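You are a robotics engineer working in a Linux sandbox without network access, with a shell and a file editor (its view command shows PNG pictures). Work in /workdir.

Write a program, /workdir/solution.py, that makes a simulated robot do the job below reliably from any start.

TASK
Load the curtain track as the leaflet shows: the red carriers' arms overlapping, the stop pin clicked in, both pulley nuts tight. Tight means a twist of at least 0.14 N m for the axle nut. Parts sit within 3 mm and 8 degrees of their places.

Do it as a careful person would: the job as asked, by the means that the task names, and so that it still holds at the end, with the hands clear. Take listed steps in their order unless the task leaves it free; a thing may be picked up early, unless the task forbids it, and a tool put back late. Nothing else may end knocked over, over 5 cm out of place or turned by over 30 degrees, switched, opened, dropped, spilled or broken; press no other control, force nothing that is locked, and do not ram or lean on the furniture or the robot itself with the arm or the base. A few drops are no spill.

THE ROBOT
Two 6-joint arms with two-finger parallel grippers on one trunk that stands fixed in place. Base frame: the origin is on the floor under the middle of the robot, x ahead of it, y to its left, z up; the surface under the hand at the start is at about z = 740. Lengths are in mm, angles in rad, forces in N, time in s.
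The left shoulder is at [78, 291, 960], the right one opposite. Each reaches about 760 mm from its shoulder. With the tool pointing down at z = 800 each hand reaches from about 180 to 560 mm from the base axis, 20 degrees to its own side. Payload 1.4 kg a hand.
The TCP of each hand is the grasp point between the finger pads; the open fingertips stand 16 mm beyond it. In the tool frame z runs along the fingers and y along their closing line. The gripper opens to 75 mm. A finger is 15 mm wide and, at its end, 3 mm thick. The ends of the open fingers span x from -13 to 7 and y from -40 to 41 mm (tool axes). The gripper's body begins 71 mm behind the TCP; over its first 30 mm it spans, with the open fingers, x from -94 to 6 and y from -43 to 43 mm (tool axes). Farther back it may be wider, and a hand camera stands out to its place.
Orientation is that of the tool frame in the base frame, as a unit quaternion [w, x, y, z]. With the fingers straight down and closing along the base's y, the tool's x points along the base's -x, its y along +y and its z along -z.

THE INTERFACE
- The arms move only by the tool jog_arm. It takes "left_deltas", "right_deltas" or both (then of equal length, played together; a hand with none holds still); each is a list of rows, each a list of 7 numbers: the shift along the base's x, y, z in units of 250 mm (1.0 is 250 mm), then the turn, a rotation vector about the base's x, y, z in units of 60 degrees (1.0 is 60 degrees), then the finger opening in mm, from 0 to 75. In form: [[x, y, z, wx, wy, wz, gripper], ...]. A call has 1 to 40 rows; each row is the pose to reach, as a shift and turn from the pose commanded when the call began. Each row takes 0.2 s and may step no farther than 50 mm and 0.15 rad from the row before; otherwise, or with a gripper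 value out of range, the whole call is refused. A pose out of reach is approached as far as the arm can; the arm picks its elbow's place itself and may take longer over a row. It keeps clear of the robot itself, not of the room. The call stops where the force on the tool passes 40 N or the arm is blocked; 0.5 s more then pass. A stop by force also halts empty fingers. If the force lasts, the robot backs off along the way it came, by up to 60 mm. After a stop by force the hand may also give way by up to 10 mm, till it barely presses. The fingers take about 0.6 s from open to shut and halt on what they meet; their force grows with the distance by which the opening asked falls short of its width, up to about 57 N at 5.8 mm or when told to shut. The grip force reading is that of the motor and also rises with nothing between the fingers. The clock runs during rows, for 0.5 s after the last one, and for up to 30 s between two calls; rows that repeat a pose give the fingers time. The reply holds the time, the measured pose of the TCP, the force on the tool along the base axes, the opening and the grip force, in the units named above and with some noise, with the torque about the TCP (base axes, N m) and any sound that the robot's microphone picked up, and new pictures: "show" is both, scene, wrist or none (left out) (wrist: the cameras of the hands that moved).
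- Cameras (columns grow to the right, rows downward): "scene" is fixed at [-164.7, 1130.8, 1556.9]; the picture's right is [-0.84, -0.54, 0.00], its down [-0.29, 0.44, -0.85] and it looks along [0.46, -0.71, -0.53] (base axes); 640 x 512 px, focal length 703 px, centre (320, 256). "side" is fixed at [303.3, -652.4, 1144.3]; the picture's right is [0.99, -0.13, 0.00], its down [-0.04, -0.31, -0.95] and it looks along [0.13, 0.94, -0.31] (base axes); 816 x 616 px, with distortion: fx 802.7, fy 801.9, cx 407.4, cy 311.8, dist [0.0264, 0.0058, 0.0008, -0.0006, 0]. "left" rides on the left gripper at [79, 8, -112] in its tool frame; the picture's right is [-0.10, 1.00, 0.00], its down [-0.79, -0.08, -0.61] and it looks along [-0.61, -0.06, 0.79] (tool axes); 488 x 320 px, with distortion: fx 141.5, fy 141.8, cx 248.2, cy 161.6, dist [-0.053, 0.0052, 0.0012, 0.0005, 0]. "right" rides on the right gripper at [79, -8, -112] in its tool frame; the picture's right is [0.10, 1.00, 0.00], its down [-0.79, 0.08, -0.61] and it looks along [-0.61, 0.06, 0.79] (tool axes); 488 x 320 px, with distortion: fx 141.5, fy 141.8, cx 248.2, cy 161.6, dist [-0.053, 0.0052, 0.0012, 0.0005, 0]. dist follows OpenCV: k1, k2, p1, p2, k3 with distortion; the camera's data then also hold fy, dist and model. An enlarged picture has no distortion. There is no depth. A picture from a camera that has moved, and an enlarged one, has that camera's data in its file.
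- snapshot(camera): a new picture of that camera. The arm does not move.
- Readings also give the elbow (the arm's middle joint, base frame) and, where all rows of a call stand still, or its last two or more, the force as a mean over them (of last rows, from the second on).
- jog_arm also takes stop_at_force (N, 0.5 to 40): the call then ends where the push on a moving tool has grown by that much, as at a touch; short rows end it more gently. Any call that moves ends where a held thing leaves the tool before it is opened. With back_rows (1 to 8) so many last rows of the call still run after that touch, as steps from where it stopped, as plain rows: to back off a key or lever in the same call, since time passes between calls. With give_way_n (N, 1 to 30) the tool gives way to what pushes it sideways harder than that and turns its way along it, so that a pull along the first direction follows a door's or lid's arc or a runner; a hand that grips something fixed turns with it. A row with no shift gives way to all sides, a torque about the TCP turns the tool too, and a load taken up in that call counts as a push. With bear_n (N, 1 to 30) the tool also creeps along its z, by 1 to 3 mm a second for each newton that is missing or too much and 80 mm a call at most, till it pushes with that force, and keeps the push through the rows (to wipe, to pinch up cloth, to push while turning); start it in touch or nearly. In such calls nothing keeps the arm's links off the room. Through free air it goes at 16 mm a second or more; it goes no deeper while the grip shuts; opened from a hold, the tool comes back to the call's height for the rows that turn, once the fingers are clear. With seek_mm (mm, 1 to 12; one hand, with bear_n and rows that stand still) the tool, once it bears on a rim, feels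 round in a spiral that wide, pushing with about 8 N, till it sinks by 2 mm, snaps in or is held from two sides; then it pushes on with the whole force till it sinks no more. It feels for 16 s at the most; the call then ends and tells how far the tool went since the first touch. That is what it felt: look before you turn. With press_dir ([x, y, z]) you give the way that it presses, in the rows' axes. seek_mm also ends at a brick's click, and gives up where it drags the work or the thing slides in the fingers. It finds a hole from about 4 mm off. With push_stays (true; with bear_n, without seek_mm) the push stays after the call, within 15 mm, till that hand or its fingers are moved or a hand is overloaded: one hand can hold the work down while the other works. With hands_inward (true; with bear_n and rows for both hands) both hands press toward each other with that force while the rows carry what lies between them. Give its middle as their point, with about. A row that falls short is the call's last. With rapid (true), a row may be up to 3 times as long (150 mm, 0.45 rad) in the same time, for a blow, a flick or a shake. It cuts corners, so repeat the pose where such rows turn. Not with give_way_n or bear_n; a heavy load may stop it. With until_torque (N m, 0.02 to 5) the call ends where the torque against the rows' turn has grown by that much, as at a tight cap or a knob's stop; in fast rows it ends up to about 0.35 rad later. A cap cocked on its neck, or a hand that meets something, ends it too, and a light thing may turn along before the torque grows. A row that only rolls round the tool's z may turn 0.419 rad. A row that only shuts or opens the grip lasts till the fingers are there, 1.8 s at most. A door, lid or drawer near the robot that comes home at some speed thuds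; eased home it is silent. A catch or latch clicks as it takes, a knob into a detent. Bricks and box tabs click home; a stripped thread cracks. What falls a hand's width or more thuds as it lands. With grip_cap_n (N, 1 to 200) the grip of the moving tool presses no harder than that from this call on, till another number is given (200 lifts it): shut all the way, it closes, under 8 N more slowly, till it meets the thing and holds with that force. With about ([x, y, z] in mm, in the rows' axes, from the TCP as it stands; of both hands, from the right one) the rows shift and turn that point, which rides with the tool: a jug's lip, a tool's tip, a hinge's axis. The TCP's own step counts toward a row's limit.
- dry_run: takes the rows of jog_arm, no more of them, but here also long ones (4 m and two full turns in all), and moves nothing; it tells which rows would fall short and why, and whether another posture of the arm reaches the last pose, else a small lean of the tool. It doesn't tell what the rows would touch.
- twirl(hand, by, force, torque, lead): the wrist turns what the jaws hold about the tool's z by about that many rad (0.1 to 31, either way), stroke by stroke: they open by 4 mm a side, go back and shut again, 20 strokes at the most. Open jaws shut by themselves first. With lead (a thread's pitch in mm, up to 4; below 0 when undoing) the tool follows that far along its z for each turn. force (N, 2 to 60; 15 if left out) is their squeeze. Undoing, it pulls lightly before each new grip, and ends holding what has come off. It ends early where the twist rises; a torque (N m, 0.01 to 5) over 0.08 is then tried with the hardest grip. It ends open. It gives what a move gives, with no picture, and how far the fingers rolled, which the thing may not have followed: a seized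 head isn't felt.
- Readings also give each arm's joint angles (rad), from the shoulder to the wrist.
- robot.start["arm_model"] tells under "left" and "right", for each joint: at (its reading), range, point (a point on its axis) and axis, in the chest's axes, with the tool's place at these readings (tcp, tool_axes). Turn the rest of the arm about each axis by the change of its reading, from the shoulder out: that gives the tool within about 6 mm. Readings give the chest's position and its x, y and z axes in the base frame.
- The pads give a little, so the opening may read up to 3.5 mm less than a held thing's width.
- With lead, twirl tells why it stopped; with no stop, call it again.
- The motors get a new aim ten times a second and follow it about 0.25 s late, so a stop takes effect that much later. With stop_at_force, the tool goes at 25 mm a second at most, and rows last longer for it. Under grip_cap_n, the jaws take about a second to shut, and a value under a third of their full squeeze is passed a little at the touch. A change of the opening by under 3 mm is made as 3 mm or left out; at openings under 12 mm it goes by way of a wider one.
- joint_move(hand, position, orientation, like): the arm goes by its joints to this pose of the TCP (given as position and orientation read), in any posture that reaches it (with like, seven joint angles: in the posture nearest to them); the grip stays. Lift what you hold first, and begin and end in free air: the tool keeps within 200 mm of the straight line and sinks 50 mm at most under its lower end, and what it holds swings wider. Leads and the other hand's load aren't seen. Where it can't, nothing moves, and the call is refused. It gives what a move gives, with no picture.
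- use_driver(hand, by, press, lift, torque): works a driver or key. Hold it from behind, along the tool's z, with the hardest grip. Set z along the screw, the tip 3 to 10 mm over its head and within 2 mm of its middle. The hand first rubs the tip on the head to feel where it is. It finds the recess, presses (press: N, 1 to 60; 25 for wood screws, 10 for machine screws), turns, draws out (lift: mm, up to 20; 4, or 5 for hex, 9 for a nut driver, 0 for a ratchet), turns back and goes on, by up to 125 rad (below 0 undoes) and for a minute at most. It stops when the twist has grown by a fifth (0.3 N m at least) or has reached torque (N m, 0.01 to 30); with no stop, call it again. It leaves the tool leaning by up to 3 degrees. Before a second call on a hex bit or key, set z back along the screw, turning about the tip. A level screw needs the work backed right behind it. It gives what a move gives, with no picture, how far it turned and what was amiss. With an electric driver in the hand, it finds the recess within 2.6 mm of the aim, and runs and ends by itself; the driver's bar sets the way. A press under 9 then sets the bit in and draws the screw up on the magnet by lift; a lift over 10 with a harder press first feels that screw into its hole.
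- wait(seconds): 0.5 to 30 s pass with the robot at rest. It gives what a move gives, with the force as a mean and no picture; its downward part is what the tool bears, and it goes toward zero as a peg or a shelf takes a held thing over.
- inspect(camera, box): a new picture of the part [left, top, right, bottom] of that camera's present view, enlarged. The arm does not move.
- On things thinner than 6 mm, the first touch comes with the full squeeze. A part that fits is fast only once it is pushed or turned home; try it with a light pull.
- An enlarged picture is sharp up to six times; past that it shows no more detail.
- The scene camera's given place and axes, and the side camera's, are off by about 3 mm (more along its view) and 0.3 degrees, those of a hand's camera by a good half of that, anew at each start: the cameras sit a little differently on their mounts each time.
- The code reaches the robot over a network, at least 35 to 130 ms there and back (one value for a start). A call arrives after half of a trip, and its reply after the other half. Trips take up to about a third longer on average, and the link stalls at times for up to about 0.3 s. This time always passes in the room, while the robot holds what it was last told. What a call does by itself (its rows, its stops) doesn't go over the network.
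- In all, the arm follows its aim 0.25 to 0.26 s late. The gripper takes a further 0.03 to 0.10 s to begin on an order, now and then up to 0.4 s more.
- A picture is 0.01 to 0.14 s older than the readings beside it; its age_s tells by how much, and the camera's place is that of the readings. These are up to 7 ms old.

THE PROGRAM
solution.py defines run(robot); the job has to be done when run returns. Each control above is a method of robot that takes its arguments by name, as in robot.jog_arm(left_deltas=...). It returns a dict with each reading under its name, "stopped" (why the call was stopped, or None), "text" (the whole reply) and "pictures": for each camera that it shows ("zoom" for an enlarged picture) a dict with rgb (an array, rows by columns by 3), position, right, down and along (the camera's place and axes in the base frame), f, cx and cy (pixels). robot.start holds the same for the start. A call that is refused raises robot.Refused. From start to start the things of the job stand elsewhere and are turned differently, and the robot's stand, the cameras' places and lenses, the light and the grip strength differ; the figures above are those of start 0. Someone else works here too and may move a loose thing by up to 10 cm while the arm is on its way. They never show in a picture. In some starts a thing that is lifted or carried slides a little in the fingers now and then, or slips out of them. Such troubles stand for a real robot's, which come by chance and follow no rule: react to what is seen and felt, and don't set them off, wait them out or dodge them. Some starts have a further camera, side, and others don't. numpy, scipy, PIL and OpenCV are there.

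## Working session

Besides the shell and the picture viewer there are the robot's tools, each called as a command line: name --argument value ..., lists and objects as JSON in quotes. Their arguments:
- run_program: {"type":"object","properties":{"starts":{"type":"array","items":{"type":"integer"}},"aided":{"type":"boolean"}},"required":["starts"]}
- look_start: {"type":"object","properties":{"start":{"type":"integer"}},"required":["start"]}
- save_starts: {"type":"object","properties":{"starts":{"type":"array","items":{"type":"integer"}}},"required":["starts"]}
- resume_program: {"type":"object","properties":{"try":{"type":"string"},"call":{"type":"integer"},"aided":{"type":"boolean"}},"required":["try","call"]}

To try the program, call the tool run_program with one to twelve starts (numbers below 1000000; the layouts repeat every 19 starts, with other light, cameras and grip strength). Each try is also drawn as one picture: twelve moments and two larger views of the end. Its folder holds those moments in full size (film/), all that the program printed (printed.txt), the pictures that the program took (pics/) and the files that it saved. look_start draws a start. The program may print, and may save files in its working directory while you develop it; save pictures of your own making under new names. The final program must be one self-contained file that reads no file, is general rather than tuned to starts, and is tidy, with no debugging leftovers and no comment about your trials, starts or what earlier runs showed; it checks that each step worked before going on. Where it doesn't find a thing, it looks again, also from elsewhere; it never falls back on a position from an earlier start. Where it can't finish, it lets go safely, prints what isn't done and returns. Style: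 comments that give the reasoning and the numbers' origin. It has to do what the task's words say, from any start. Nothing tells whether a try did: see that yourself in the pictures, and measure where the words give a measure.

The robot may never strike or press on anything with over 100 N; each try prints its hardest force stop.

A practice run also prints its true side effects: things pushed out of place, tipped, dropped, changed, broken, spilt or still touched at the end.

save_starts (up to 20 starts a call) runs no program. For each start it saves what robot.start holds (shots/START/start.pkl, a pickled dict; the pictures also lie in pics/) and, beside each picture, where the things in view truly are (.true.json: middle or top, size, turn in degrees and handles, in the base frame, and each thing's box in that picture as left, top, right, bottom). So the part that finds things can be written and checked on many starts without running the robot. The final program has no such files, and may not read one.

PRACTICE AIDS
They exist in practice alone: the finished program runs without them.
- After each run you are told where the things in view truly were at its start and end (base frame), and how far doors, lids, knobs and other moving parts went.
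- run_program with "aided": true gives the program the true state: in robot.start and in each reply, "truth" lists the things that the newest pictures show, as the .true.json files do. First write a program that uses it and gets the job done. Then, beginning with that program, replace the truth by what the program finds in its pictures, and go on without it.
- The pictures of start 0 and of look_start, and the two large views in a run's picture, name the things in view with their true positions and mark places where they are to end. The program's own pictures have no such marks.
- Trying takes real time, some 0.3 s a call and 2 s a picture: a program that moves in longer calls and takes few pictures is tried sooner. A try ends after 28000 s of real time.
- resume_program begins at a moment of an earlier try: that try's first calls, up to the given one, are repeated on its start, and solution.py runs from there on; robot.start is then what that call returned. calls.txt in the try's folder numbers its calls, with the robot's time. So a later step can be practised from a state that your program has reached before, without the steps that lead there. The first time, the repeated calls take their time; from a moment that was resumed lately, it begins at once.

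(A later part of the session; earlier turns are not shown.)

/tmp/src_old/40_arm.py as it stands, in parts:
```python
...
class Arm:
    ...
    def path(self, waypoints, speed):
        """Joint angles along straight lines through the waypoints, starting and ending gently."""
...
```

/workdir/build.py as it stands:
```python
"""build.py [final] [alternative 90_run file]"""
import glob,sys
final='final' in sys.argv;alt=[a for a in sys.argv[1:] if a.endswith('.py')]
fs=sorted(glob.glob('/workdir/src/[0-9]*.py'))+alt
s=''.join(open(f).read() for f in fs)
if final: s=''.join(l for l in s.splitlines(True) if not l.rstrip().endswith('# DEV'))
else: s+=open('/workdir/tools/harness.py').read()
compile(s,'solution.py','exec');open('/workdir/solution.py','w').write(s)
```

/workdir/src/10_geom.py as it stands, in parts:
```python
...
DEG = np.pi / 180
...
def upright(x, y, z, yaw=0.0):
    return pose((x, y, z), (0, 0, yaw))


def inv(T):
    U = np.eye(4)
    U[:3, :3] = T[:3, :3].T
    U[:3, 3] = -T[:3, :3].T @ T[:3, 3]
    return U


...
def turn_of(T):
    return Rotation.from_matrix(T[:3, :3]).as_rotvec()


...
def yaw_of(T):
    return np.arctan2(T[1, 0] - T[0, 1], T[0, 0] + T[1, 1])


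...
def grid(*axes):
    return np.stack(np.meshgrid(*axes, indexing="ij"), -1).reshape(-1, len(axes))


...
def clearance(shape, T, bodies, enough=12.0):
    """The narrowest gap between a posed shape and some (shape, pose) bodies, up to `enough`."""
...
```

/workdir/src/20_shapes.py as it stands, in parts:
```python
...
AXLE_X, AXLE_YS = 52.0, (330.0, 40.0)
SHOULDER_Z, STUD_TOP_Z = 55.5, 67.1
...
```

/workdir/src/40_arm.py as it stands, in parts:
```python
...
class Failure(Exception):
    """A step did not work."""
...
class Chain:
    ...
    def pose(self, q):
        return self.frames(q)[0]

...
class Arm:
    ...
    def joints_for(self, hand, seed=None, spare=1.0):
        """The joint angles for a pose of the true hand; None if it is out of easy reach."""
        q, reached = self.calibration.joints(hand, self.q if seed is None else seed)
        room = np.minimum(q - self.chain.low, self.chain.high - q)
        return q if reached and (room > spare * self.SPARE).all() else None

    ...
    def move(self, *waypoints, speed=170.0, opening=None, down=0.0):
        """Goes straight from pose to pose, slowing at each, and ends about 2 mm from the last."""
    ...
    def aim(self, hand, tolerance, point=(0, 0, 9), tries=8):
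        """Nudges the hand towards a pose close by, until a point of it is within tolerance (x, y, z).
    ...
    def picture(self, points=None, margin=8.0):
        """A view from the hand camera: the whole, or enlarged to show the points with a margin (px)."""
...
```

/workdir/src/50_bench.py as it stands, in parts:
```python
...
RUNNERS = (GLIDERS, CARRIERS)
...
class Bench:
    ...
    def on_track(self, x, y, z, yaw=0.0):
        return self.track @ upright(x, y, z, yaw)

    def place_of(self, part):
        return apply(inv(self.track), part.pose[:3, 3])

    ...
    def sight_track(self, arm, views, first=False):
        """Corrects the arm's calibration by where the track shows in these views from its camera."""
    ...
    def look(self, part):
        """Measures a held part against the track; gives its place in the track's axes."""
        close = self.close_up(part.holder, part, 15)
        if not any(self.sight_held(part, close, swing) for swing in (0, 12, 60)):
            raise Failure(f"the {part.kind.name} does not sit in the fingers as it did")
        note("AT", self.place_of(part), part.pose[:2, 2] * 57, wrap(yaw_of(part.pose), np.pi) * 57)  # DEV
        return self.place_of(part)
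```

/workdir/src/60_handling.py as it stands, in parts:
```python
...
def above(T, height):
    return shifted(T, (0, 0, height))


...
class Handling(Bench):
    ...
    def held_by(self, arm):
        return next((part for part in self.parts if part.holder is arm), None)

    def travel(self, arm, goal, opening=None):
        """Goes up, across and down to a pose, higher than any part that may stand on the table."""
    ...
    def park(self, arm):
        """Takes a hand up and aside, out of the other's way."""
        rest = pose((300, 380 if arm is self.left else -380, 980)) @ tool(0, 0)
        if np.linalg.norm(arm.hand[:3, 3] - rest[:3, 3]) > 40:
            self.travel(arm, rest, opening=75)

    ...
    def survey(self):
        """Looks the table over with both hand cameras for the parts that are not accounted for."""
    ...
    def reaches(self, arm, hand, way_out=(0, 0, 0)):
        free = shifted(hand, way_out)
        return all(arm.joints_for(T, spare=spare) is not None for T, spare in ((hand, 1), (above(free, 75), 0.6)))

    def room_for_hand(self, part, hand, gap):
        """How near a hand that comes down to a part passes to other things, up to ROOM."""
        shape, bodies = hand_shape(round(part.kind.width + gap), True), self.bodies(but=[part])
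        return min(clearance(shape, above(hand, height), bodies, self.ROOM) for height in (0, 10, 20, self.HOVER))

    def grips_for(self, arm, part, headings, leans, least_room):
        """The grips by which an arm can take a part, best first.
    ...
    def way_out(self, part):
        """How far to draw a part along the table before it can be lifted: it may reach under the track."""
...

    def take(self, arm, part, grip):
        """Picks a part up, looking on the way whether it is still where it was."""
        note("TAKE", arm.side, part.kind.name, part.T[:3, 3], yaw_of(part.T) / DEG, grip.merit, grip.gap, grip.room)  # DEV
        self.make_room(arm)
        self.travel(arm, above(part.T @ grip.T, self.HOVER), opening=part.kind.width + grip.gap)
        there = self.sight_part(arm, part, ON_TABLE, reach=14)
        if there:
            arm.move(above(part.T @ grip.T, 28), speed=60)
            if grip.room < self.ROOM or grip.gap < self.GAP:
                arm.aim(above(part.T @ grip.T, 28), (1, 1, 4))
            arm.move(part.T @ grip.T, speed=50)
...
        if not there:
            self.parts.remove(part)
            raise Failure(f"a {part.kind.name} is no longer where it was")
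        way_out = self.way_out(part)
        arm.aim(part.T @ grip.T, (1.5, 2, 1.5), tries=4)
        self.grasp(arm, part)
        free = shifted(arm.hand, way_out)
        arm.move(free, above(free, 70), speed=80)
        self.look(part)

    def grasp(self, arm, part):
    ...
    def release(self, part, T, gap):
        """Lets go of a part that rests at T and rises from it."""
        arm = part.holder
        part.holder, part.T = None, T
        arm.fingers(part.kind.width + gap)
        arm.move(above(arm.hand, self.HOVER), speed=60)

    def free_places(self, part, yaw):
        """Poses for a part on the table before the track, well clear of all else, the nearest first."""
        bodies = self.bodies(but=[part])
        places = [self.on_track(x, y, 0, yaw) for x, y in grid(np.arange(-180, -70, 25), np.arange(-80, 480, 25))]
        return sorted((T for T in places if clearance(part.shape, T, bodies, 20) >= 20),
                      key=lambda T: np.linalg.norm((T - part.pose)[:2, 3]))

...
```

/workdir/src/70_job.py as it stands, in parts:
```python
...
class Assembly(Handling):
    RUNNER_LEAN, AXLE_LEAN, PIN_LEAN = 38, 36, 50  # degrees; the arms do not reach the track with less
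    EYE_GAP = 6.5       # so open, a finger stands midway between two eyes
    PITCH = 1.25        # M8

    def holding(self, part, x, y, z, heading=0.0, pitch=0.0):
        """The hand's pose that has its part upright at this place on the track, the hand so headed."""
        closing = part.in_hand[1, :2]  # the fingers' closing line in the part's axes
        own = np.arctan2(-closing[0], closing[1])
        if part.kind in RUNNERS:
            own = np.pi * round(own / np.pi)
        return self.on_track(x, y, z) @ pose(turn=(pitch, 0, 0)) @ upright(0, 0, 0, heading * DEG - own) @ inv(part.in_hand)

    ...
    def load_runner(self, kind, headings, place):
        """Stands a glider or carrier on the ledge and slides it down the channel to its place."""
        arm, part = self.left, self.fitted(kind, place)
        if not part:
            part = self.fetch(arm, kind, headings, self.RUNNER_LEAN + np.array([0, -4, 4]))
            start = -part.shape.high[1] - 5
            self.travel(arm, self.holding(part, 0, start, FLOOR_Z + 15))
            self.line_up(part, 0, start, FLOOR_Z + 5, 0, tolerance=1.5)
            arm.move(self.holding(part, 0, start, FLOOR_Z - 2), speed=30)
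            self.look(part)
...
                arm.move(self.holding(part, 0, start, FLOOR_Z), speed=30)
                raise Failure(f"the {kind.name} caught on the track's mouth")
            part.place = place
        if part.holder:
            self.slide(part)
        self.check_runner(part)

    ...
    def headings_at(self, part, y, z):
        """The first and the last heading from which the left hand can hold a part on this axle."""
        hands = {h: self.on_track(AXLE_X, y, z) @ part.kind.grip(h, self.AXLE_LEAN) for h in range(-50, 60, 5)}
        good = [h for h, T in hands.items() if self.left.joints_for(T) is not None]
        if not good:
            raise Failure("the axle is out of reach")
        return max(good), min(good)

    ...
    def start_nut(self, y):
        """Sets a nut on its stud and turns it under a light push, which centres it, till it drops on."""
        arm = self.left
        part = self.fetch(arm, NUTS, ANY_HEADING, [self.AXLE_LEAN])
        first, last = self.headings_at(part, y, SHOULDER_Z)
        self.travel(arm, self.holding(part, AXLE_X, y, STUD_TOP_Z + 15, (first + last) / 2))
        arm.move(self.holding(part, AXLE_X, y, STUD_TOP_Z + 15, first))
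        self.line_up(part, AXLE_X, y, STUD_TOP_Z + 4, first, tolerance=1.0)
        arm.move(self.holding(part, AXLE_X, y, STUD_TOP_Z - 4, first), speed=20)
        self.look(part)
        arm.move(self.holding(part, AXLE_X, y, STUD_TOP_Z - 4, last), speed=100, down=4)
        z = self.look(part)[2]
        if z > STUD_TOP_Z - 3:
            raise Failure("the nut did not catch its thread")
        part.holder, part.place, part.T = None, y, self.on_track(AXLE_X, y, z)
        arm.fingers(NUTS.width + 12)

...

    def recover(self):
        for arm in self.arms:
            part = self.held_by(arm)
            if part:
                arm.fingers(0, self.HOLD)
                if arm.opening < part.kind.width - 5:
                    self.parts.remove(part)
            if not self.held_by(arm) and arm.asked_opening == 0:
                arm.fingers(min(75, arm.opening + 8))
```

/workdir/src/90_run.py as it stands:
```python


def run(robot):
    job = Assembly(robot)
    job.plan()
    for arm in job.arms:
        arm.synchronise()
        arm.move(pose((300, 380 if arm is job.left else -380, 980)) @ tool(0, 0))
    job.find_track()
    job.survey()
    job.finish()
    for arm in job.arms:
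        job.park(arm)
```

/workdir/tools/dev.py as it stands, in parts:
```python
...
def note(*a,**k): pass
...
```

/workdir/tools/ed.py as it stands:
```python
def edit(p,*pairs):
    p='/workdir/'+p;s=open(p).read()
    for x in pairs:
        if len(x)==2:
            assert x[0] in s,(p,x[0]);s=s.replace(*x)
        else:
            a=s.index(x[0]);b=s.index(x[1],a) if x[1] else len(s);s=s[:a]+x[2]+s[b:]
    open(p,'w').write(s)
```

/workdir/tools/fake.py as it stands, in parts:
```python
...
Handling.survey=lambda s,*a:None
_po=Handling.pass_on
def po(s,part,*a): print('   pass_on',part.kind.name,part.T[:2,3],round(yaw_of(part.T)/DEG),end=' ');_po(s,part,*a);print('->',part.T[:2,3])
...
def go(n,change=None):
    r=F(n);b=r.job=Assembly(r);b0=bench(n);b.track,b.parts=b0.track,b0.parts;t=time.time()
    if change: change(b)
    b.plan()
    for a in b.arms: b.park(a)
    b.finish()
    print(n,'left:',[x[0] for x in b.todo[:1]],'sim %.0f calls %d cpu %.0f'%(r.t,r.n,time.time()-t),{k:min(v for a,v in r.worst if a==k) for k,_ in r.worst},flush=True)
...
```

```bash
cd /workdir && python - <<'EOF'
import sys;sys.path.insert(0,'tools')
from ed import edit
edit('src/60_handling.py',('    def free_places',None,'''    def free_places(self, part, headings):
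        """Upright poses for a part before the track, well clear of all else; the handiest come first."""
        bodies = self.bodies(but=[part])
        spots = sorted(grid(np.arange(-180, -70, 25), np.arange(-60, 480, 25)),
                       key=lambda xy: np.linalg.norm(xy - self.place_of(part)[:2]))
        turns = (0, 20, -20, 45, -45, 90, -90) if part.kind in RUNNERS else [0]
        places = (self.on_track(*xy, 0, (turn - heading) * DEG) for turn in turns for xy in spots for heading in headings)
        return (T for T in places if clearance(part.shape, T, bodies, 20) >= 20)

    def place_for(self, arm, part, grip, headings):
        """The handiest free place at which an arm can set a part down with this grip, if there is one."""
        return next((T for T in self.free_places(part, headings) if self.reaches(arm, T @ grip)
                     and self.room_for_hand(part, T @ grip, self.GAP) >= self.ROOM), None)

    def set_down(self, part, headings):
        arm = part.holder
        T = self.place_for(arm, part, inv(part.in_hand), headings)
        if T is None:
            raise Failure(f"there is no place to set the {part.kind.name} down")
        note("SET DOWN", T[:3, 3], yaw_of(T) / DEG)  # DEV
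        self.travel(arm, above(T, 15) @ inv(part.in_hand))
        self.sight_track(arm, [arm.picture()])
        arm.move(above(T, -3) @ inv(part.in_hand), speed=30)
        self.release(part, upright(*part.pose[:2, 3], T[2, 3], yaw_of(part.pose)), self.GAP)

    def choose_grip(self, arm, part, headings, leans):
        """A grip with which this arm can fit the part; else one by which either can move it nearer."""
        for grip in self.grips_for(arm, part, headings, leans, least_room=2):
            return arm, grip
        for helper in sorted(self.arms, key=lambda a: np.linalg.norm(a.chain.points[0] - part.T[:3, 3])):
            for grip in self.grips_for(helper, part, part.kind.headings, (25, 20, 30, 10, 40, 0, 50), least_room=-1):
                if self.place_for(helper, part, grip.T, headings) is not None:
                    return helper, grip
        raise Failure(f"no hand can take the {part.kind.name} where it is")

    def choose_part(self, kind, headings):
        """A loose part that faces the right way if one does; those beside the track's far end go first."""
        if sum(part.kind is kind for part in self.parts) < kind.count:
            self.survey()
        loose = [part for part in self.parts if part.kind is kind and part.place is None]
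        if not loose:
            raise Failure(f"no {kind.name} is to be seen")
        return min(loose, key=lambda p: (max(np.cos(yaw_of(p.T) + h * DEG) for h in headings) < 0, -p.T[1, 3]))

    def fetch(self, arm, kind, headings, leans):
        """Gets a loose part of this kind into the hand, with one of the grips that fitting it needs."""
        part = self.held_by(self.left) or self.held_by(self.right) or self.choose_part(kind, headings)
        for _ in range(4):
            if not part.holder:
                self.take(part, *self.choose_grip(arm, part, headings, leans))
            self.look(part)
            off = min(np.linalg.norm(turn_of(part.in_hand @ kind.grip(heading, leans[0]))) for heading in headings)
            lean = np.arctan2(-part.in_hand[0, 2], -part.in_hand[2, 2]) / DEG
            if part.holder is arm and off < 20 * DEG and abs(lean - leans[0]) < 7:
                return part
            self.set_down(part, headings)
        raise Failure(f"the {kind.name} cannot be gripped as it has to be")
'''),("def take(self, arm, part, grip)","def take(self, part, arm, grip)"),('''        arm.move(free, above(free, 70), speed=80)
        self.look(part)
''','''        if way_out.any():
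            arm.move(free, speed=30)
            arm.aim(free, (2, 2, 4), tries=3)
        arm.move(above(free, 70), speed=80)
'''))
edit('src/70_job.py',("    RUNNER_LEAN, AXLE_LEAN, PIN_LEAN = 38, 36, 50","    LEAN, PIN_LEAN = 38, 50"),("self.RUNNER_LEAN","self.LEAN"),("self.AXLE_LEAN","self.LEAN"),
("""        first, last = self.headings_at(part, y, SHOULDER_Z)
        self.travel""","""        first, last = self.headings_at(part, y, STUD_TOP_Z + 15)
        self.travel"""),("self.headings_at(part, y, SHOULDER_Z)","self.headings_at(part, y, self.place_of(part)[2])"),
("        hands = {h: self.on","        if not good","""        good = [h for h in range(-50, 60, 5) if self.left.joints_for(
            self.holding(part, AXLE_X, y, z, h) if part.holder else self.on_track(AXLE_X, y, z) @ part.kind.grip(h, self.LEAN)) is not None]
"""),
("""    def recover(self):""",'''    def leave(self):
        """Sets down what is still held and takes both hands away."""
        for arm in self.arms:
            part = self.held_by(arm)
            if part and part.place is None:
                self.set_down(part, part.kind.headings)
            elif part:
                self.release(part, part.pose, self.EYE_GAP)
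            self.park(arm)

    def recover(self):'''))
edit('src/90_run.py',("""    for arm in job.arms:
        job.park(arm)
""","""    job.leave()
"""))
edit('tools/fake.py',("_po=Handling.pass_on","def go(","""_po=Handling.set_down
def po(s,part,*a): print('   pass_on',part.kind.name,part.T[:2,3],round(yaw_of(part.T)/DEG),end=' ');_po(s,part,*a);print('->',part.T[:2,3])
Handling.set_down=po
"""))
EOF
python build.py && (OMP_NUM_THREADS=1 CHECK=1 python tools/fake.py 7 9 > /tmp/f1 2>&1 & OMP_NUM_THREADS=1 CHECK=1 python tools/fake.py 8 17 >/tmp/f2 2>&1; wait); cat /tmp/f1 /tmp/f2 | uniq | cut -c1-250
```

```text
   pass_on glider [564. -60.] 30 -> [496.99 -14.5 ]
   pass_on glider [ 466. -156.] 18 -> [471.99 -14.51]
7 left: [] sim 933 calls 511 cpu 89 {'insert pin': -0.5, 'press pin': 0.0}
   pass_on carrier [603.54 203.09] 173 -> [496.99 210.5 ]
9 left: [] sim 905 calls 501 cpu 69 {'runner 4 (glider)': 1.3, 'runner 6 (carrier)': 0.0, 'insert pin': -0.5, 'press pin': 0.0}
8 left: [] sim 890 calls 490 cpu 74 {'insert pin': -0.5, 'press pin': 0.0}
17 left: [] sim 862 calls 468 cpu 54 {'insert pin': -0.5, 'press pin': 0.0}
```

```bash
cd /workdir && ls && wc -l src/*.py && cat src/60_handling.py
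```

```text
build.py
lay.py
pics
runs
shots
solution.py
src
start0
tools
  217 src/10_geom.py
   91 src/20_shapes.py
  193 src/30_vision.py
   84 src/35_detect.py
  292 src/40_arm.py
  153 src/50_bench.py
  219 src/60_handling.py
  289 src/70_job.py
   12 src/90_run.py
 1550 total


# ---------------------------------------------------------------------------------------------
# Finding, taking and carrying the loose parts
# ---------------------------------------------------------------------------------------------

def above(T, height):
    return shifted(T, (0, 0, height))


Grip = namedtuple("Grip", "merit T gap room")


class Handling(Bench):
    HOVER = 35.0     # the hand stops this far over a part to look at it
    GAP = 16.0       # the fingers open by this much more than the part is wide
    ROOM = 6.0       # a gap that plain moves are sure to keep
    HOLD = 20.0      # N; ample for parts of a few grams

    def held_by(self, arm):
        return next((part for part in self.parts if part.holder is arm), None)

    def travel(self, arm, goal, opening=None):
        """Goes up, across and down to a pose, higher than any part that may stand on the table."""
        part = self.held_by(arm)
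        movers = [(hand_shape(round(max(arm.opening, opening or 0)), True), np.eye(4))]
        movers += [(part.shape, part.in_hand)] if part else []
        bodies = self.bodies(but=[part])

        def raised(T, height):
            lowest = min(apply(T @ U, shape.skeleton)[:, 2].min() for shape, U in movers)
            return arm.nearest(above(T, max(0, TABLE_Z + height - lowest)))

        for height in GLIDER.high[2] + np.array([14, 34, 14 + FLOOR_Z, 90]):
            A, B = raised(arm.hand, height), raised(goal, height)
            way = arm.way(A, B)
            passes = [between(*leg, share) for leg in zip([A, *way], way) for share in np.linspace(0, 1, 24 // len(way))]
            if all(clearance(shape, T @ U, bodies) > 10 for T in passes for shape, U in movers):
                break
        if A[2, 3] > arm.hand[2, 3] + 3:
            arm.move(A, speed=100)
        arm.move(*way, goal, opening=opening)

    def park(self, arm):
        """Takes a hand up and aside, out of the other's way."""
        rest = pose((300, 380 if arm is self.left else -380, 980)) @ tool(0, 0)
        if np.linalg.norm(arm.hand[:3, 3] - rest[:3, 3]) > 40:
            self.travel(arm, rest, opening=75)

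    def make_room(self, arm):
        self.park(self.right if arm is self.left else self.left)

    def survey(self):
        """Looks the table over with both hand cameras for the parts that are not accounted for."""
        spots = apply(self.track, grid(np.arange(-260, 60, 4), np.arange(-300, 620, 4), [0]))
        charts = []
        for arm, stations in ((self.right, ((-160, 200, 0), (-110, 140, 120))),
                              (self.left, ((260, 210, 0), (90, 200, 0), (220, 150, -110), (440, 200, 0)))):
            self.make_room(arm)
            for y, z, heading in stations:
                choices = [self.on_track(x, y, z) @ tool(heading * DEG, 0) for x in range(-30 if heading else -130, -300, -15)]
                self.travel(arm, next(T for T in choices if arm.joints_for(T) is not None), opening=75)
                if not arm.calibrated:
                    self.measure_mount(arm)
                ahead = upright(*(arm.hand @ arm.mount)[:2, 3], TABLE_Z, heading * DEG)
                views = [arm.picture(), arm.picture(apply(ahead, grid((-20, 270), (-170, 170), (0, 40))), 0)]
                if self.sight_track(arm, views, first=not arm.calibrated):
                    arm.calibrated = True
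                if arm.calibrated:
                    charts.append(Chart(views[1], spots, self.bodies(), self.hands()))
        for kind, yaws in ((PINS, [0]), (CARRIERS, steps(180, 15)), (PULLEYS, [0]), (GLIDERS, steps(90, 15)), (NUTS, [0])):
            missing = kind.count - sum(part.kind is kind for part in self.parts)
            height = PIN_IN_BLOCK_Z if kind is PINS else 0
            for T in spot(kind.shape, missing, charts, spots + (0, 0, height), np.array(yaws) * DEG):
                self.parts.append(Part(kind, T))
                if kind is PINS:
                    self.blocks = [(PIN_BLOCK, upright(*T[:2, 3], TABLE_Z, yaw_of(self.track)))]
                    for chart in charts:
                        chart.blank(self.blocks[0])

    def reaches(self, arm, hand, way_out=(0, 0, 0)):
        free = shifted(hand, way_out)
        return all(arm.joints_for(T, spare=spare) is not None for T, spare in ((hand, 1), (above(free, 75), 0.6)))

    def room_for_hand(self, part, hand, gap):
        """How near a hand that comes down to a part passes to other things, up to ROOM."""
        shape, bodies = hand_shape(round(part.kind.width + gap), True), self.bodies(but=[part])
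        return min(clearance(shape, above(hand, height), bodies, self.ROOM) for height in (0, 10, 20, self.HOVER))

    def grips_for(self, arm, part, headings, leans, least_room):
        """The grips by which an arm can take a part, best first.

        Where room is short the fingers open less, and sit a little askew or off the part's middle.
        """
        outward = part.T[:2, 3] - arm.chain.points[0, :2]
        natural = (np.arctan2(outward[1], outward[0]) - yaw_of(part.T)) / DEG
        way_out, grips = self.way_out(part), []
        for heading, lean, skew in grid(headings, leans, (0, -12, 12) if part.kind in RUNNERS else [0]):
            if not self.reaches(arm, part.T @ part.kind.grip(heading + skew, lean), way_out):
                continue
            for gap, forward in grid((self.GAP, 9), (0, -3, 3, -6, 6)):
                T = part.kind.grip(heading + skew, lean, forward)
                room = self.room_for_hand(part, part.T @ T, gap)
                fuss = (abs(wrap(heading - natural, 360)) / 50 + abs(lean - leans[0]) / 20 + abs(skew) / 10
                        + abs(forward) / 6 + (self.GAP - gap) / 10)
                if room > least_room:
                    grips.append(Grip(room - fuss, T, gap, room))
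                if room >= self.ROOM:
                    break
        return sorted(grips, key=lambda grip: -grip.merit)

    def way_out(self, part):
        """How far to draw a part along the table before it can be lifted: it may reach under the track."""
        bodies = self.bodies(but=[part])

        def merit(by):
            drawn = min(clearance(part.shape, shifted(part.T, share * by), bodies, 1.5) for share in (0.3, 0.6))
            lifted = min(clearance(part.shape, above(shifted(part.T, by), h), bodies[:1], 6) for h in range(0, 60, 8))
            return 2 * drawn + lifted - 0.03 * np.linalg.norm(by)

        if clearance(part.shape, part.T, bodies[:1], 40) >= 40:
            return np.zeros(3)
        return max([np.zeros(3), *(by for length in (8, 16, 28, 45) for by in circle(length, 0, corners=8))], key=merit)

    def take(self, part, arm, grip):
        """Picks a part up, looking on the way whether it is still where it was."""
        note("TAKE", arm.side, part.kind.name, part.T[:3, 3], yaw_of(part.T) / DEG, grip.merit, grip.gap, grip.room)  # DEV
        self.make_room(arm)
        self.travel(arm, above(part.T @ grip.T, self.HOVER), opening=part.kind.width + grip.gap)
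        there = self.sight_part(arm, part, ON_TABLE, reach=14)
        if there:
            arm.move(above(part.T @ grip.T, 28), speed=60)
            if grip.room < self.ROOM or grip.gap < self.GAP:
                arm.aim(above(part.T @ grip.T, 28), (1, 1, 4))
            arm.move(part.T @ grip.T, speed=50)
            there = self.sight_part(arm, part, ON_TABLE, reach=6)
        if not there:
            self.parts.remove(part)
            raise Failure(f"a {part.kind.name} is no longer where it was")
        way_out = self.way_out(part)
        arm.aim(part.T @ grip.T, (1.5, 2, 1.5), tries=4)
        self.grasp(arm, part)
        free = shifted(arm.hand, way_out)
        if way_out.any():
            arm.move(free, speed=30)
            arm.aim(free, (2, 2, 4), tries=3)
        arm.move(above(free, 70), speed=80)

    def grasp(self, arm, part):
        arm.fingers(0, self.HOLD)
        if not -3.5 < arm.opening - part.kind.width < 1.5:  # the pads give by up to 3.5 mm
            raise Failure(f"the fingers missed the {part.kind.name}")
        part.holder, part.in_hand = arm, inv(arm.hand) @ part.T
        part.in_hand[1, 3] -= apply(part.in_hand, (0, 0, part.kind.grip_z))[1]

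    def release(self, part, T, gap):
        """Lets go of a part that rests at T and rises from it."""
        arm = part.holder
        part.holder, part.T = None, T
        arm.fingers(part.kind.width + gap)
        arm.move(above(arm.hand, self.HOVER), speed=60)

    def free_places(self, part, headings):
        """Upright poses for a part before the track, well clear of all else; the handiest come first."""
        bodies = self.bodies(but=[part])
        spots = sorted(grid(np.arange(-180, -70, 25), np.arange(-60, 480, 25)),
                       key=lambda xy: np.linalg.norm(xy - self.place_of(part)[:2]))
        turns = (0, 20, -20, 45, -45, 90, -90) if part.kind in RUNNERS else [0]
        places = (self.on_track(*xy, 0, (turn - heading) * DEG) for turn in turns for xy in spots for heading in headings)
        return (T for T in places if clearance(part.shape, T, bodies, 20) >= 20)

    def place_for(self, arm, part, grip, headings):
        """The handiest free place at which an arm can set a part down with this grip, if there is one."""
        return next((T for T in self.free_places(part, headings) if self.reaches(arm, T @ grip)
                     and self.room_for_hand(part, T @ grip, self.GAP) >= self.ROOM), None)

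    def set_down(self, part, headings):
        arm = part.holder
        T = self.place_for(arm, part, inv(part.in_hand), headings)
        if T is None:
            raise Failure(f"there is no place to set the {part.kind.name} down")
        note("SET DOWN", T[:3, 3], yaw_of(T) / DEG)  # DEV
        self.travel(arm, above(T, 15) @ inv(part.in_hand))
        self.sight_track(arm, [arm.picture()])
        arm.move(above(T, -3) @ inv(part.in_hand), speed=30)
        self.release(part, upright(*part.pose[:2, 3], T[2, 3], yaw_of(part.pose)), self.GAP)

    def choose_grip(self, arm, part, headings, leans):
        """A grip with which this arm can fit the part; else one by which either can move it nearer."""
        for grip in self.grips_for(arm, part, headings, leans, least_room=2):
            return arm, grip
        for helper in sorted(self.arms, key=lambda a: np.linalg.norm(a.chain.points[0] - part.T[:3, 3])):
            for grip in self.grips_for(helper, part, part.kind.headings, (25, 20, 30, 10, 40, 0, 50), least_room=-1):
                if self.place_for(helper, part, grip.T, headings) is not None:
                    return helper, grip
        raise Failure(f"no hand can take the {part.kind.name} where it is")

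    def choose_part(self, kind, headings):
        """A loose part that faces the right way if one does; those beside the track's far end go first."""
        if sum(part.kind is kind for part in self.parts) < kind.count:
            self.survey()
        loose = [part for part in self.parts if part.kind is kind and part.place is None]
        if not loose:
            raise Failure(f"no {kind.name} is to be seen")
        return min(loose, key=lambda p: (max(np.cos(yaw_of(p.T) + h * DEG) for h in headings) < 0, -p.T[1, 3]))

    def fetch(self, arm, kind, headings, leans):
        """Gets a loose part of this kind into the hand, with one of the grips that fitting it needs."""
        part = self.held_by(self.left) or self.held_by(self.right) or self.choose_part(kind, headings)
        for _ in range(4):
            if not part.holder:
                self.take(part, *self.choose_grip(arm, part, headings, leans))
            self.look(part)
            off = min(np.linalg.norm(turn_of(part.in_hand @ kind.grip(heading, leans[0]))) for heading in headings)
            lean = np.arctan2(-part.in_hand[0, 2], -part.in_hand[2, 2]) / DEG
            if part.holder is arm and off < 20 * DEG and abs(lean - leans[0]) < 7:
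                return part
            self.set_down(part, headings)
        raise Failure(f"the {kind.name} cannot be gripped as it has to be")
```

```bash
cd /workdir && cat src/70_job.py src/90_run.py tools/harness.py
```

```text
# ---------------------------------------------------------------------------------------------
# The steps of the leaflet
# ---------------------------------------------------------------------------------------------

class Assembly(Handling):
    LEAN, PIN_LEAN = 38, 50  # degrees; the arms do not reach the track with less
    EYE_GAP = 6.5       # so open, a finger stands midway between two eyes
    PITCH = 1.25        # M8

    def holding(self, part, x, y, z, heading=0.0, pitch=0.0):
        """The hand's pose that has its part upright at this place on the track, the hand so headed."""
        closing = part.in_hand[1, :2]  # the fingers' closing line in the part's axes
        own = np.arctan2(-closing[0], closing[1])
        if part.kind in RUNNERS:
            own = np.pi * round(own / np.pi)
        return self.on_track(x, y, z) @ pose(turn=(pitch, 0, 0)) @ upright(0, 0, 0, heading * DEG - own) @ inv(part.in_hand)

    def line_up(self, part, x, y, z, heading, tolerance):
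        """Brings a held part to a place in the air, till the camera shows it there."""
        arm = part.holder
        self.look(part)
        arm.move(self.holding(part, x, y, z, heading), speed=40)
        for _ in range(3):
            arm.aim(self.holding(part, x, y, z, heading), (0.8 * tolerance, 0.8 * tolerance, 3), part.in_hand[:3, 3])
            if abs(self.look(part)[:2] - (x, y)).max() < tolerance:
                break

    def fitted(self, kind, place):
        return next((part for part in self.parts if part.kind is kind and part.place == place), None)

    # Gliders and carriers

    def load_runner(self, kind, headings, place):
        """Stands a glider or carrier on the ledge and slides it down the channel to its place."""
        arm, part = self.left, self.fitted(kind, place)
        if not part:
            part = self.fetch(arm, kind, headings, self.LEAN + np.array([0, -4, 4]))
            start = -part.shape.high[1] - 5
            self.travel(arm, self.holding(part, 0, start, FLOOR_Z + 15))
            self.line_up(part, 0, start, FLOOR_Z + 5, 0, tolerance=1.5)
            arm.move(self.holding(part, 0, start, FLOOR_Z - 2), speed=30)
            self.look(part)
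            arm.move(self.holding(part, 0, start + 22, FLOOR_Z - 2), speed=20)
            if self.look(part)[1] < start + 11:
                arm.move(self.holding(part, 0, start, FLOOR_Z), speed=30)
                raise Failure(f"the {kind.name} caught on the track's mouth")
            part.place = place
        if part.holder:
            self.slide(part)
        self.check_runner(part)

    def slide(self, part):
        """Slides a held runner along the channel and leaves it at its place.

        Pushed by its tall eye, the foot tips and wedges under the lips; so it is held half way up its
        play of 1.5 mm and tilted a little the other way. Short moves keep a jam harmless.
        """
        arm = part.holder

        def riding(y, way):
            return self.holding(part, 0, y, FLOOR_Z + 1.3, pitch=way * 0.4 / (part.shape.high[1] - 3))

        y = self.place_of(part)[1]
        for count in range(24):
            way, rest = np.sign(part.place - y), abs(part.place - y)
            if rest < 0.9:
                break
            goal = y + way * min(40 if y > 15 else 20, rest)
            if rest > 5:
                arm.move(riding(goal, way), speed=50 if rest > 40 else 30)
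            else:
                arm.aim(shifted(arm.hand, (goal - y) * self.track[:3, 1]), (3, 0.6, 3), part.in_hand[:3, 3], tries=4)
            y = self.place_of(part)[1]
            jammed = abs(goal - y) > 10
            if jammed:
                note("JAM")  # DEV
                arm.move(riding(self.look(part)[1] - 5 * way, way), speed=30)
            if jammed or rest < 80 or count % 2:
                y = self.look(part)[1]
        self.release(part, self.on_track(0, y, FLOOR_Z, yaw_of(inv(self.track) @ part.pose)), self.EYE_GAP)

    def check_runner(self, part):
        """Measures where a runner stands in the channel, and takes it again if that is over 2 mm off."""
        arm = self.left

        def hand(height):
            return self.on_track(0, self.place_of(part)[1], FLOOR_Z + height) @ part.kind.grip(0, self.LEAN)

        for _ in range(3):
            self.travel(arm, hand(self.HOVER), opening=part.kind.width + self.EYE_GAP)
            if not any(self.sight_part(arm, part, IN_CHANNEL, reach) for reach in (8, 25)):
                raise Failure(f"the {part.kind.name} is not to be seen in the channel")
            note("FINAL", part.place, self.place_of(part) - (0, part.place, 0))  # DEV
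            if abs(self.place_of(part)[1] - part.place) < 2:
                return
            arm.aim(hand(28), (2, 0.8, 4))
            arm.move(hand(0), speed=30)
            self.grasp(arm, part)
            self.look(part)
            self.slide(part)
        raise Failure(f"the {part.kind.name} does not stay at its place")

    def check_runners(self):
        for part in sorted((part for part in self.parts if part.kind in RUNNERS), key=lambda p: -p.place):
            if part.holder:
                self.slide(part)
            self.check_runner(part)

    # The stop pin

    def insert_pin(self):
        """Lowers the pin through the slot, short of the last glider's eye, and draws it on into its hole."""
        arm = self.right
        part = self.fetch(arm, PINS, ANY_HEADING, [self.PIN_LEAN])
        # The fingers have to close across the track, as the pin's head all but touches that glider.
        heading = next((h for h in (70, 65, 60, 55) if self.reaches(arm, self.holding(part, 0, PIN_HOLE_Y, 33, h))), 50)
        short = PIN_HOLE_Y - 3
        self.travel(arm, self.holding(part, 0, short - 5, LIP_Z + 15, heading))
        self.line_up(part, 0, short, LIP_Z + 5, heading, tolerance=1.2)
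        arm.move(self.holding(part, 0, short, FLOOR_Z + 5, heading), speed=25)
        if self.look(part)[2] < LIP_Z - 5:
            for y in (PIN_HOLE_Y - 0.5, PIN_HOLE_Y + 1, PIN_HOLE_Y - 1, PIN_HOLE_Y):
                self.line_up(part, 0, y, FLOOR_Z + 3, heading, tolerance=1.2)
                arm.move(self.holding(part, 0, y, FLOOR_Z - 5, heading), speed=20, down=3)
                if self.look(part)[2] < FLOOR_Z - 2:
                    part.place = PIN_HOLE_Y
                    self.release(part, part.pose, gap=8)
                    return
        arm.move(self.holding(part, 0, short, FLOOR_Z + 5, heading), speed=25)
        raise Failure("the pin did not find its hole")

    def press_pin(self):
        """Presses on the pin's head with shut fingers, harder each time, till it has clicked home."""
        arm, part = self.left, self.fitted(PINS, PIN_HOLE_Y)

        def hand(height):
            return pose(apply(part.T, (0, 0, PIN_LENGTH + height))) @ tool(-10 * DEG, 30 * DEG) @ pose((-6, 0, -15))

        self.make_room(arm)
        self.travel(arm, hand(self.HOVER), opening=0)
        self.sight_part(arm, part, ON_AXIS, 6)
        note("PIN", self.place_of(part), self.right.clicks)  # DEV
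        arm.move(hand(6), speed=40)
        arm.aim(hand(6), (1.5, 1.5, 3))
        arm.move(hand(0), speed=20)
        for force in range(5, 40, 5):
            arm.move(hand(0), down=force)
            note("PRESS", force, arm.clicks)  # DEV
            self.sight_part(arm, part, ON_AXIS, 6)
            note("PIN", self.place_of(part))  # DEV
            if arm.clicks:
                break
        arm.move(hand(0), down=force / 2)
        arm.move(hand(0), hand(self.HOVER), speed=40)
        self.sight_part(arm, part, ON_AXIS, 6)
        note("PIN", self.place_of(part))  # DEV

    # Pulleys and nuts

    def headings_at(self, part, y, z):
        """The first and the last heading from which the left hand can hold a part on this axle."""
        good = [h for h in range(-50, 60, 5) if self.left.joints_for(
            self.holding(part, AXLE_X, y, z, h) if part.holder else self.on_track(AXLE_X, y, z) @ part.kind.grip(h, self.LEAN)) is not None]
        if not good:
            raise Failure("the axle is out of reach")
        return max(good), min(good)

    def fit_pulley(self, y):
        arm = self.left
        part = self.fetch(arm, PULLEYS, ANY_HEADING, [self.LEAN])
        heading = np.mean(self.headings_at(part, y, FLOOR_Z))
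        self.travel(arm, self.holding(part, AXLE_X, y, STUD_TOP_Z + 15, heading))
        self.line_up(part, AXLE_X, y, STUD_TOP_Z + 5, heading, tolerance=1.2)
        for _ in range(3):
            self.line_up(part, AXLE_X, y, SHOULDER_Z + 4, heading, tolerance=1.2)
            arm.move(self.holding(part, AXLE_X, y, FLOOR_Z, heading), speed=25)
            if self.look(part)[2] < SHOULDER_Z - 7:
                break
        else:
            raise Failure("the pulley did not go onto its axle")
        self.release(part, self.on_track(AXLE_X, y, FLOOR_Z + 1), gap=12)
        part.place = y
        self.sight_part(arm, part, ON_AXIS, 6)
        note("PULLEY", self.place_of(part))  # DEV

    def start_nut(self, y):
        """Sets a nut on its stud and turns it under a light push, which centres it, till it drops on."""
        arm = self.left
        part = self.fetch(arm, NUTS, ANY_HEADING, [self.LEAN])
        first, last = self.headings_at(part, y, STUD_TOP_Z + 15)
        self.travel(arm, self.holding(part, AXLE_X, y, STUD_TOP_Z + 15, (first + last) / 2))
        arm.move(self.holding(part, AXLE_X, y, STUD_TOP_Z + 15, first))
        self.line_up(part, AXLE_X, y, STUD_TOP_Z + 4, first, tolerance=1.0)
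        arm.move(self.holding(part, AXLE_X, y, STUD_TOP_Z - 4, first), speed=20)
        self.look(part)
        arm.move(self.holding(part, AXLE_X, y, STUD_TOP_Z - 4, last), speed=100, down=4)
        z = self.look(part)[2]
        if z > STUD_TOP_Z - 3:
            raise Failure("the nut did not catch its thread")
        part.holder, part.place, part.T = None, y, self.on_track(AXLE_X, y, z)
        arm.fingers(NUTS.width + 12)

    def stroke(self, part, first, last, pieces=1):
        """Grips a nut anew and turns it from one heading to another; gives the twists felt on the way."""
        arm, twists = self.left, []
        axle = self.on_track(AXLE_X, part.place, self.place_of(part)[2])
        arm.move(axle @ NUTS.grip(first, self.LEAN), opening=NUTS.width + 12)
        arm.aim(axle @ NUTS.grip(first, self.LEAN), (2, 2.5, 1.8), tries=4)
        arm.fingers(0, 40)
        held = inv(axle) @ arm.hand
        try:
            for angle in np.linspace(0, last - first, pieces + 1)[1:]:
                arm.move(axle @ upright(0, 0, 0, angle * DEG) @ held, down=2)
                twists.append(arm.torque[2])
                if sum(twist > 0.25 for twist in twists) == 2:
                    break
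        except Failure:  # the pads may slip right off a nut that has come to its seat
            pass
        note("STROKE", np.array(twists) * 100, arm.opening)  # DEV
        arm.fingers(NUTS.width + 12)
        return twists

    def tighten_nut(self, y):
        arm, part = self.left, self.fitted(NUTS, y)
        first, last = self.headings_at(part, y, self.place_of(part)[2])
        gain = self.PITCH * (first - last) / 360
        for _ in range(20):
            if not self.sight_part(arm, part, ON_AXIS, 6):
                raise Failure("the nut is not to be seen on its stud")
            note("NUT", self.place_of(part), self.place_of(part)[2])  # DEV
            strokes = min(int((self.place_of(part)[2] - SHOULDER_Z) / gain), 5)
            for _ in range(strokes):
                self.stroke(part, first, last)
                part.T = above(part.T, -gain)
            if strokes < 1 and sum(twist > 0.25 for twist in self.stroke(part, first, last, (first - last) // 6)) == 2:
                return
        raise Failure("the nut does not come tight")

    def plan(self):
        self.todo = []
        edge = CHANNEL_LENGTH
        train = [(GLIDERS, (0, 180))] * 4 + [(CARRIERS, (0,)), (CARRIERS, (180,))] + [(GLIDERS, (0, 180))] * 4
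        for number, (kind, headings) in enumerate(train, 1):
            half = kind.shape.high[1]
            self.todo.append((f"runner {number} ({kind.name})", self.load_runner, kind, headings, edge - 0.8 - half))
            edge -= 0.8 + 2 * half
        self.todo += [("check runners", self.check_runners), ("insert pin", self.insert_pin), ("press pin", self.press_pin)]
        self.todo += [("pulley", self.fit_pulley, y) for y in AXLE_YS]
        for y in AXLE_YS:
            self.todo += [("start nut", self.start_nut, y), ("tighten nut", self.tighten_nut, y)]
        self.todo += [("check runners", self.check_runners)]

    def finish(self):
        while self.todo:
            what, step, *details = self.todo[0]
            note("STEP", what)  # DEV
            for attempt in range(4):
                try:
                    step(*details)
                    break
                except Failure as failure:
                    print(f"{what}: {failure}")
                    note("FAILURE", failure)  # DEV
                    self.recover()
            else:
                return
            self.todo.pop(0)

    def leave(self):
        """Sets down what is still held and takes both hands away."""
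        for arm in self.arms:
            part = self.held_by(arm)
            if part and part.place is None:
                self.set_down(part, part.kind.headings)
            elif part:
                self.release(part, part.pose, self.EYE_GAP)
            self.park(arm)

    def recover(self):
        for arm in self.arms:
            part = self.held_by(arm)
            if part:
                arm.fingers(0, self.HOLD)
                if arm.opening < part.kind.width - 5:
                    self.parts.remove(part)
            if not self.held_by(arm) and arm.asked_opening == 0:
                arm.fingers(min(75, arm.opening + 8))


def run(robot):
    job = Assembly(robot)
    job.plan()
    for arm in job.arms:
        arm.synchronise()
        arm.move(pose((300, 380 if arm is job.left else -380, 980)) @ tool(0, 0))
    job.find_track()
    job.survey()
    job.finish()
    job.leave()


# ---- development harness ----
import os, pickle, time, traceback
_S = dict(n=0, t=0.0, log=[], k=0, t0=time.time(), dir='.')
def _fmt(a):
    if isinstance(a, (float, np.floating)): return '%.2f' % a
    if isinstance(a, np.ndarray) and a.ndim == 1: return '[' + ' '.join('%.1f' % x for x in a) + ']'
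    return str(a)
def note(*a, fit=None, view=None):
    name = ''
    if fit is not None or view is not None:
        os.makedirs(_S['dir'] + '/fits', exist_ok=True); ims = []
        for o in getattr(fit, 'outlines', []):
            im = o.view.rgb.astype(np.uint8).copy(); w = o.misses(fit.T, 1)[1]
            for p, ww in zip(o.view.project(apply(fit.T, o.points)), w):
                cv2.circle(im, tuple(int(x) for x in np.round(p * 16)), 8, (255, 0, 255) if ww > .3 else (0, 255, 255), -1, cv2.LINE_AA, 4)
            ims.append(im)
        if view is not None: ims.append(view.rgb.astype(np.uint8))
        if ims:
            _S['k'] += 1; name = '#%d' % _S['k']
            h = max(i.shape[0] for i in ims)
            cv2.imwrite('%s/fits/%d.jpg' % (_S['dir'], _S['k']), np.hstack([np.pad(i, ((0, h - i.shape[0]), (0, 0), (0, 0)))[::-1 if i.shape[0] < 400 else 1, ::-1 if i.shape[0] < 400 else 1] for i in ims])[..., ::-1])
    with open(_S['dir'] + '/dev.txt', 'a') as f: print('%d %.0fs' % (_S['n'], _S['t']), *map(_fmt, a), name, file=f)
class _Robot:
    def __init__(s, r): s.__dict__.update(r=r, start=r.start, Refused=r.Refused)
    def __getattr__(s, n):
        if n.startswith('__'): raise AttributeError(n)
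        def call(**k):
            _freeze(); _S['n'] += 1
            try: r = getattr(s.r, n)(**k)
            except s.Refused as e:
                _S['log'].append((n, k, str(e))); note('REFUSED', n, e); raise
            _S['t'] = r.get('time', _S['t']); _S['last'] = r
            _S['log'].append((n, k, {**r, 'pictures': {c: {**p, 'rgb': None} for c, p in r.get('pictures', {}).items()}}))
            extra = [l for l in r['text'].splitlines() if not l.startswith(('time', 'left_', 'right_', 'chest', 'left joints', 'right joints'))]
            if n in ('jog_arm', 'joint_move') and extra and k.get('show') is None: note('TEXT', ' | '.join(extra)[:400])
            return r
        return call
_SHAPES = {k: v for k, v in globals().items() if isinstance(v, (Shape, Kind))}
import io
def _freeze():
    class P(pickle.Pickler):
        def persistent_id(s, o):
            if isinstance(o, _Robot): return 'robot'
            if isinstance(o, type) and globals().get(o.__name__) is o and o.__module__ == Shape.__module__: return o.__name__
            if isinstance(o, (Shape, Kind)): return next(k for k, v in _SHAPES.items() if v is o)
            if isinstance(o, np.ndarray) and o.size > 20000: return 'DEG'
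    if 'job' in _S:
        f = io.BytesIO(); P(f).dump(_S['job']); _S.setdefault('states', {})[_S['n']] = f.getvalue()
def restore(run, n, robot):
    class U(pickle.Unpickler):
        def persistent_load(s, k): return robot if k == 'robot' else globals()[k]
    _S['job'] = U(io.BytesIO(pickle.load(open('/workdir/runs/%s/states.pkl' % run, 'rb'))[n])).load(); _S['n'] = n
    return _S['job']
_init = Bench.__init__
def _init2(s, *a): _init(s, *a); _S['job'] = s
Bench.__init__ = _init2
_run = run
def run(robot):
    cv2.setNumThreads(1)
    _S['log'].append(('start', {}, robot.start))
    try: _run(_Robot(robot))
    except Exception:
        note(traceback.format_exc()); print(traceback.format_exc()[-200:])
    finally:
        note('END real %.0f cpu %.0f' % (time.time() - _S['t0'], time.process_time()))
        if _S['dir'] == '.': pickle.dump(_S['log'], open('log.pkl', 'wb')); pickle.dump(_S.get('moves'), open('moves.pkl', 'wb')); _freeze(); pickle.dump(_S.get('states'), open('states.pkl', 'wb'))
```

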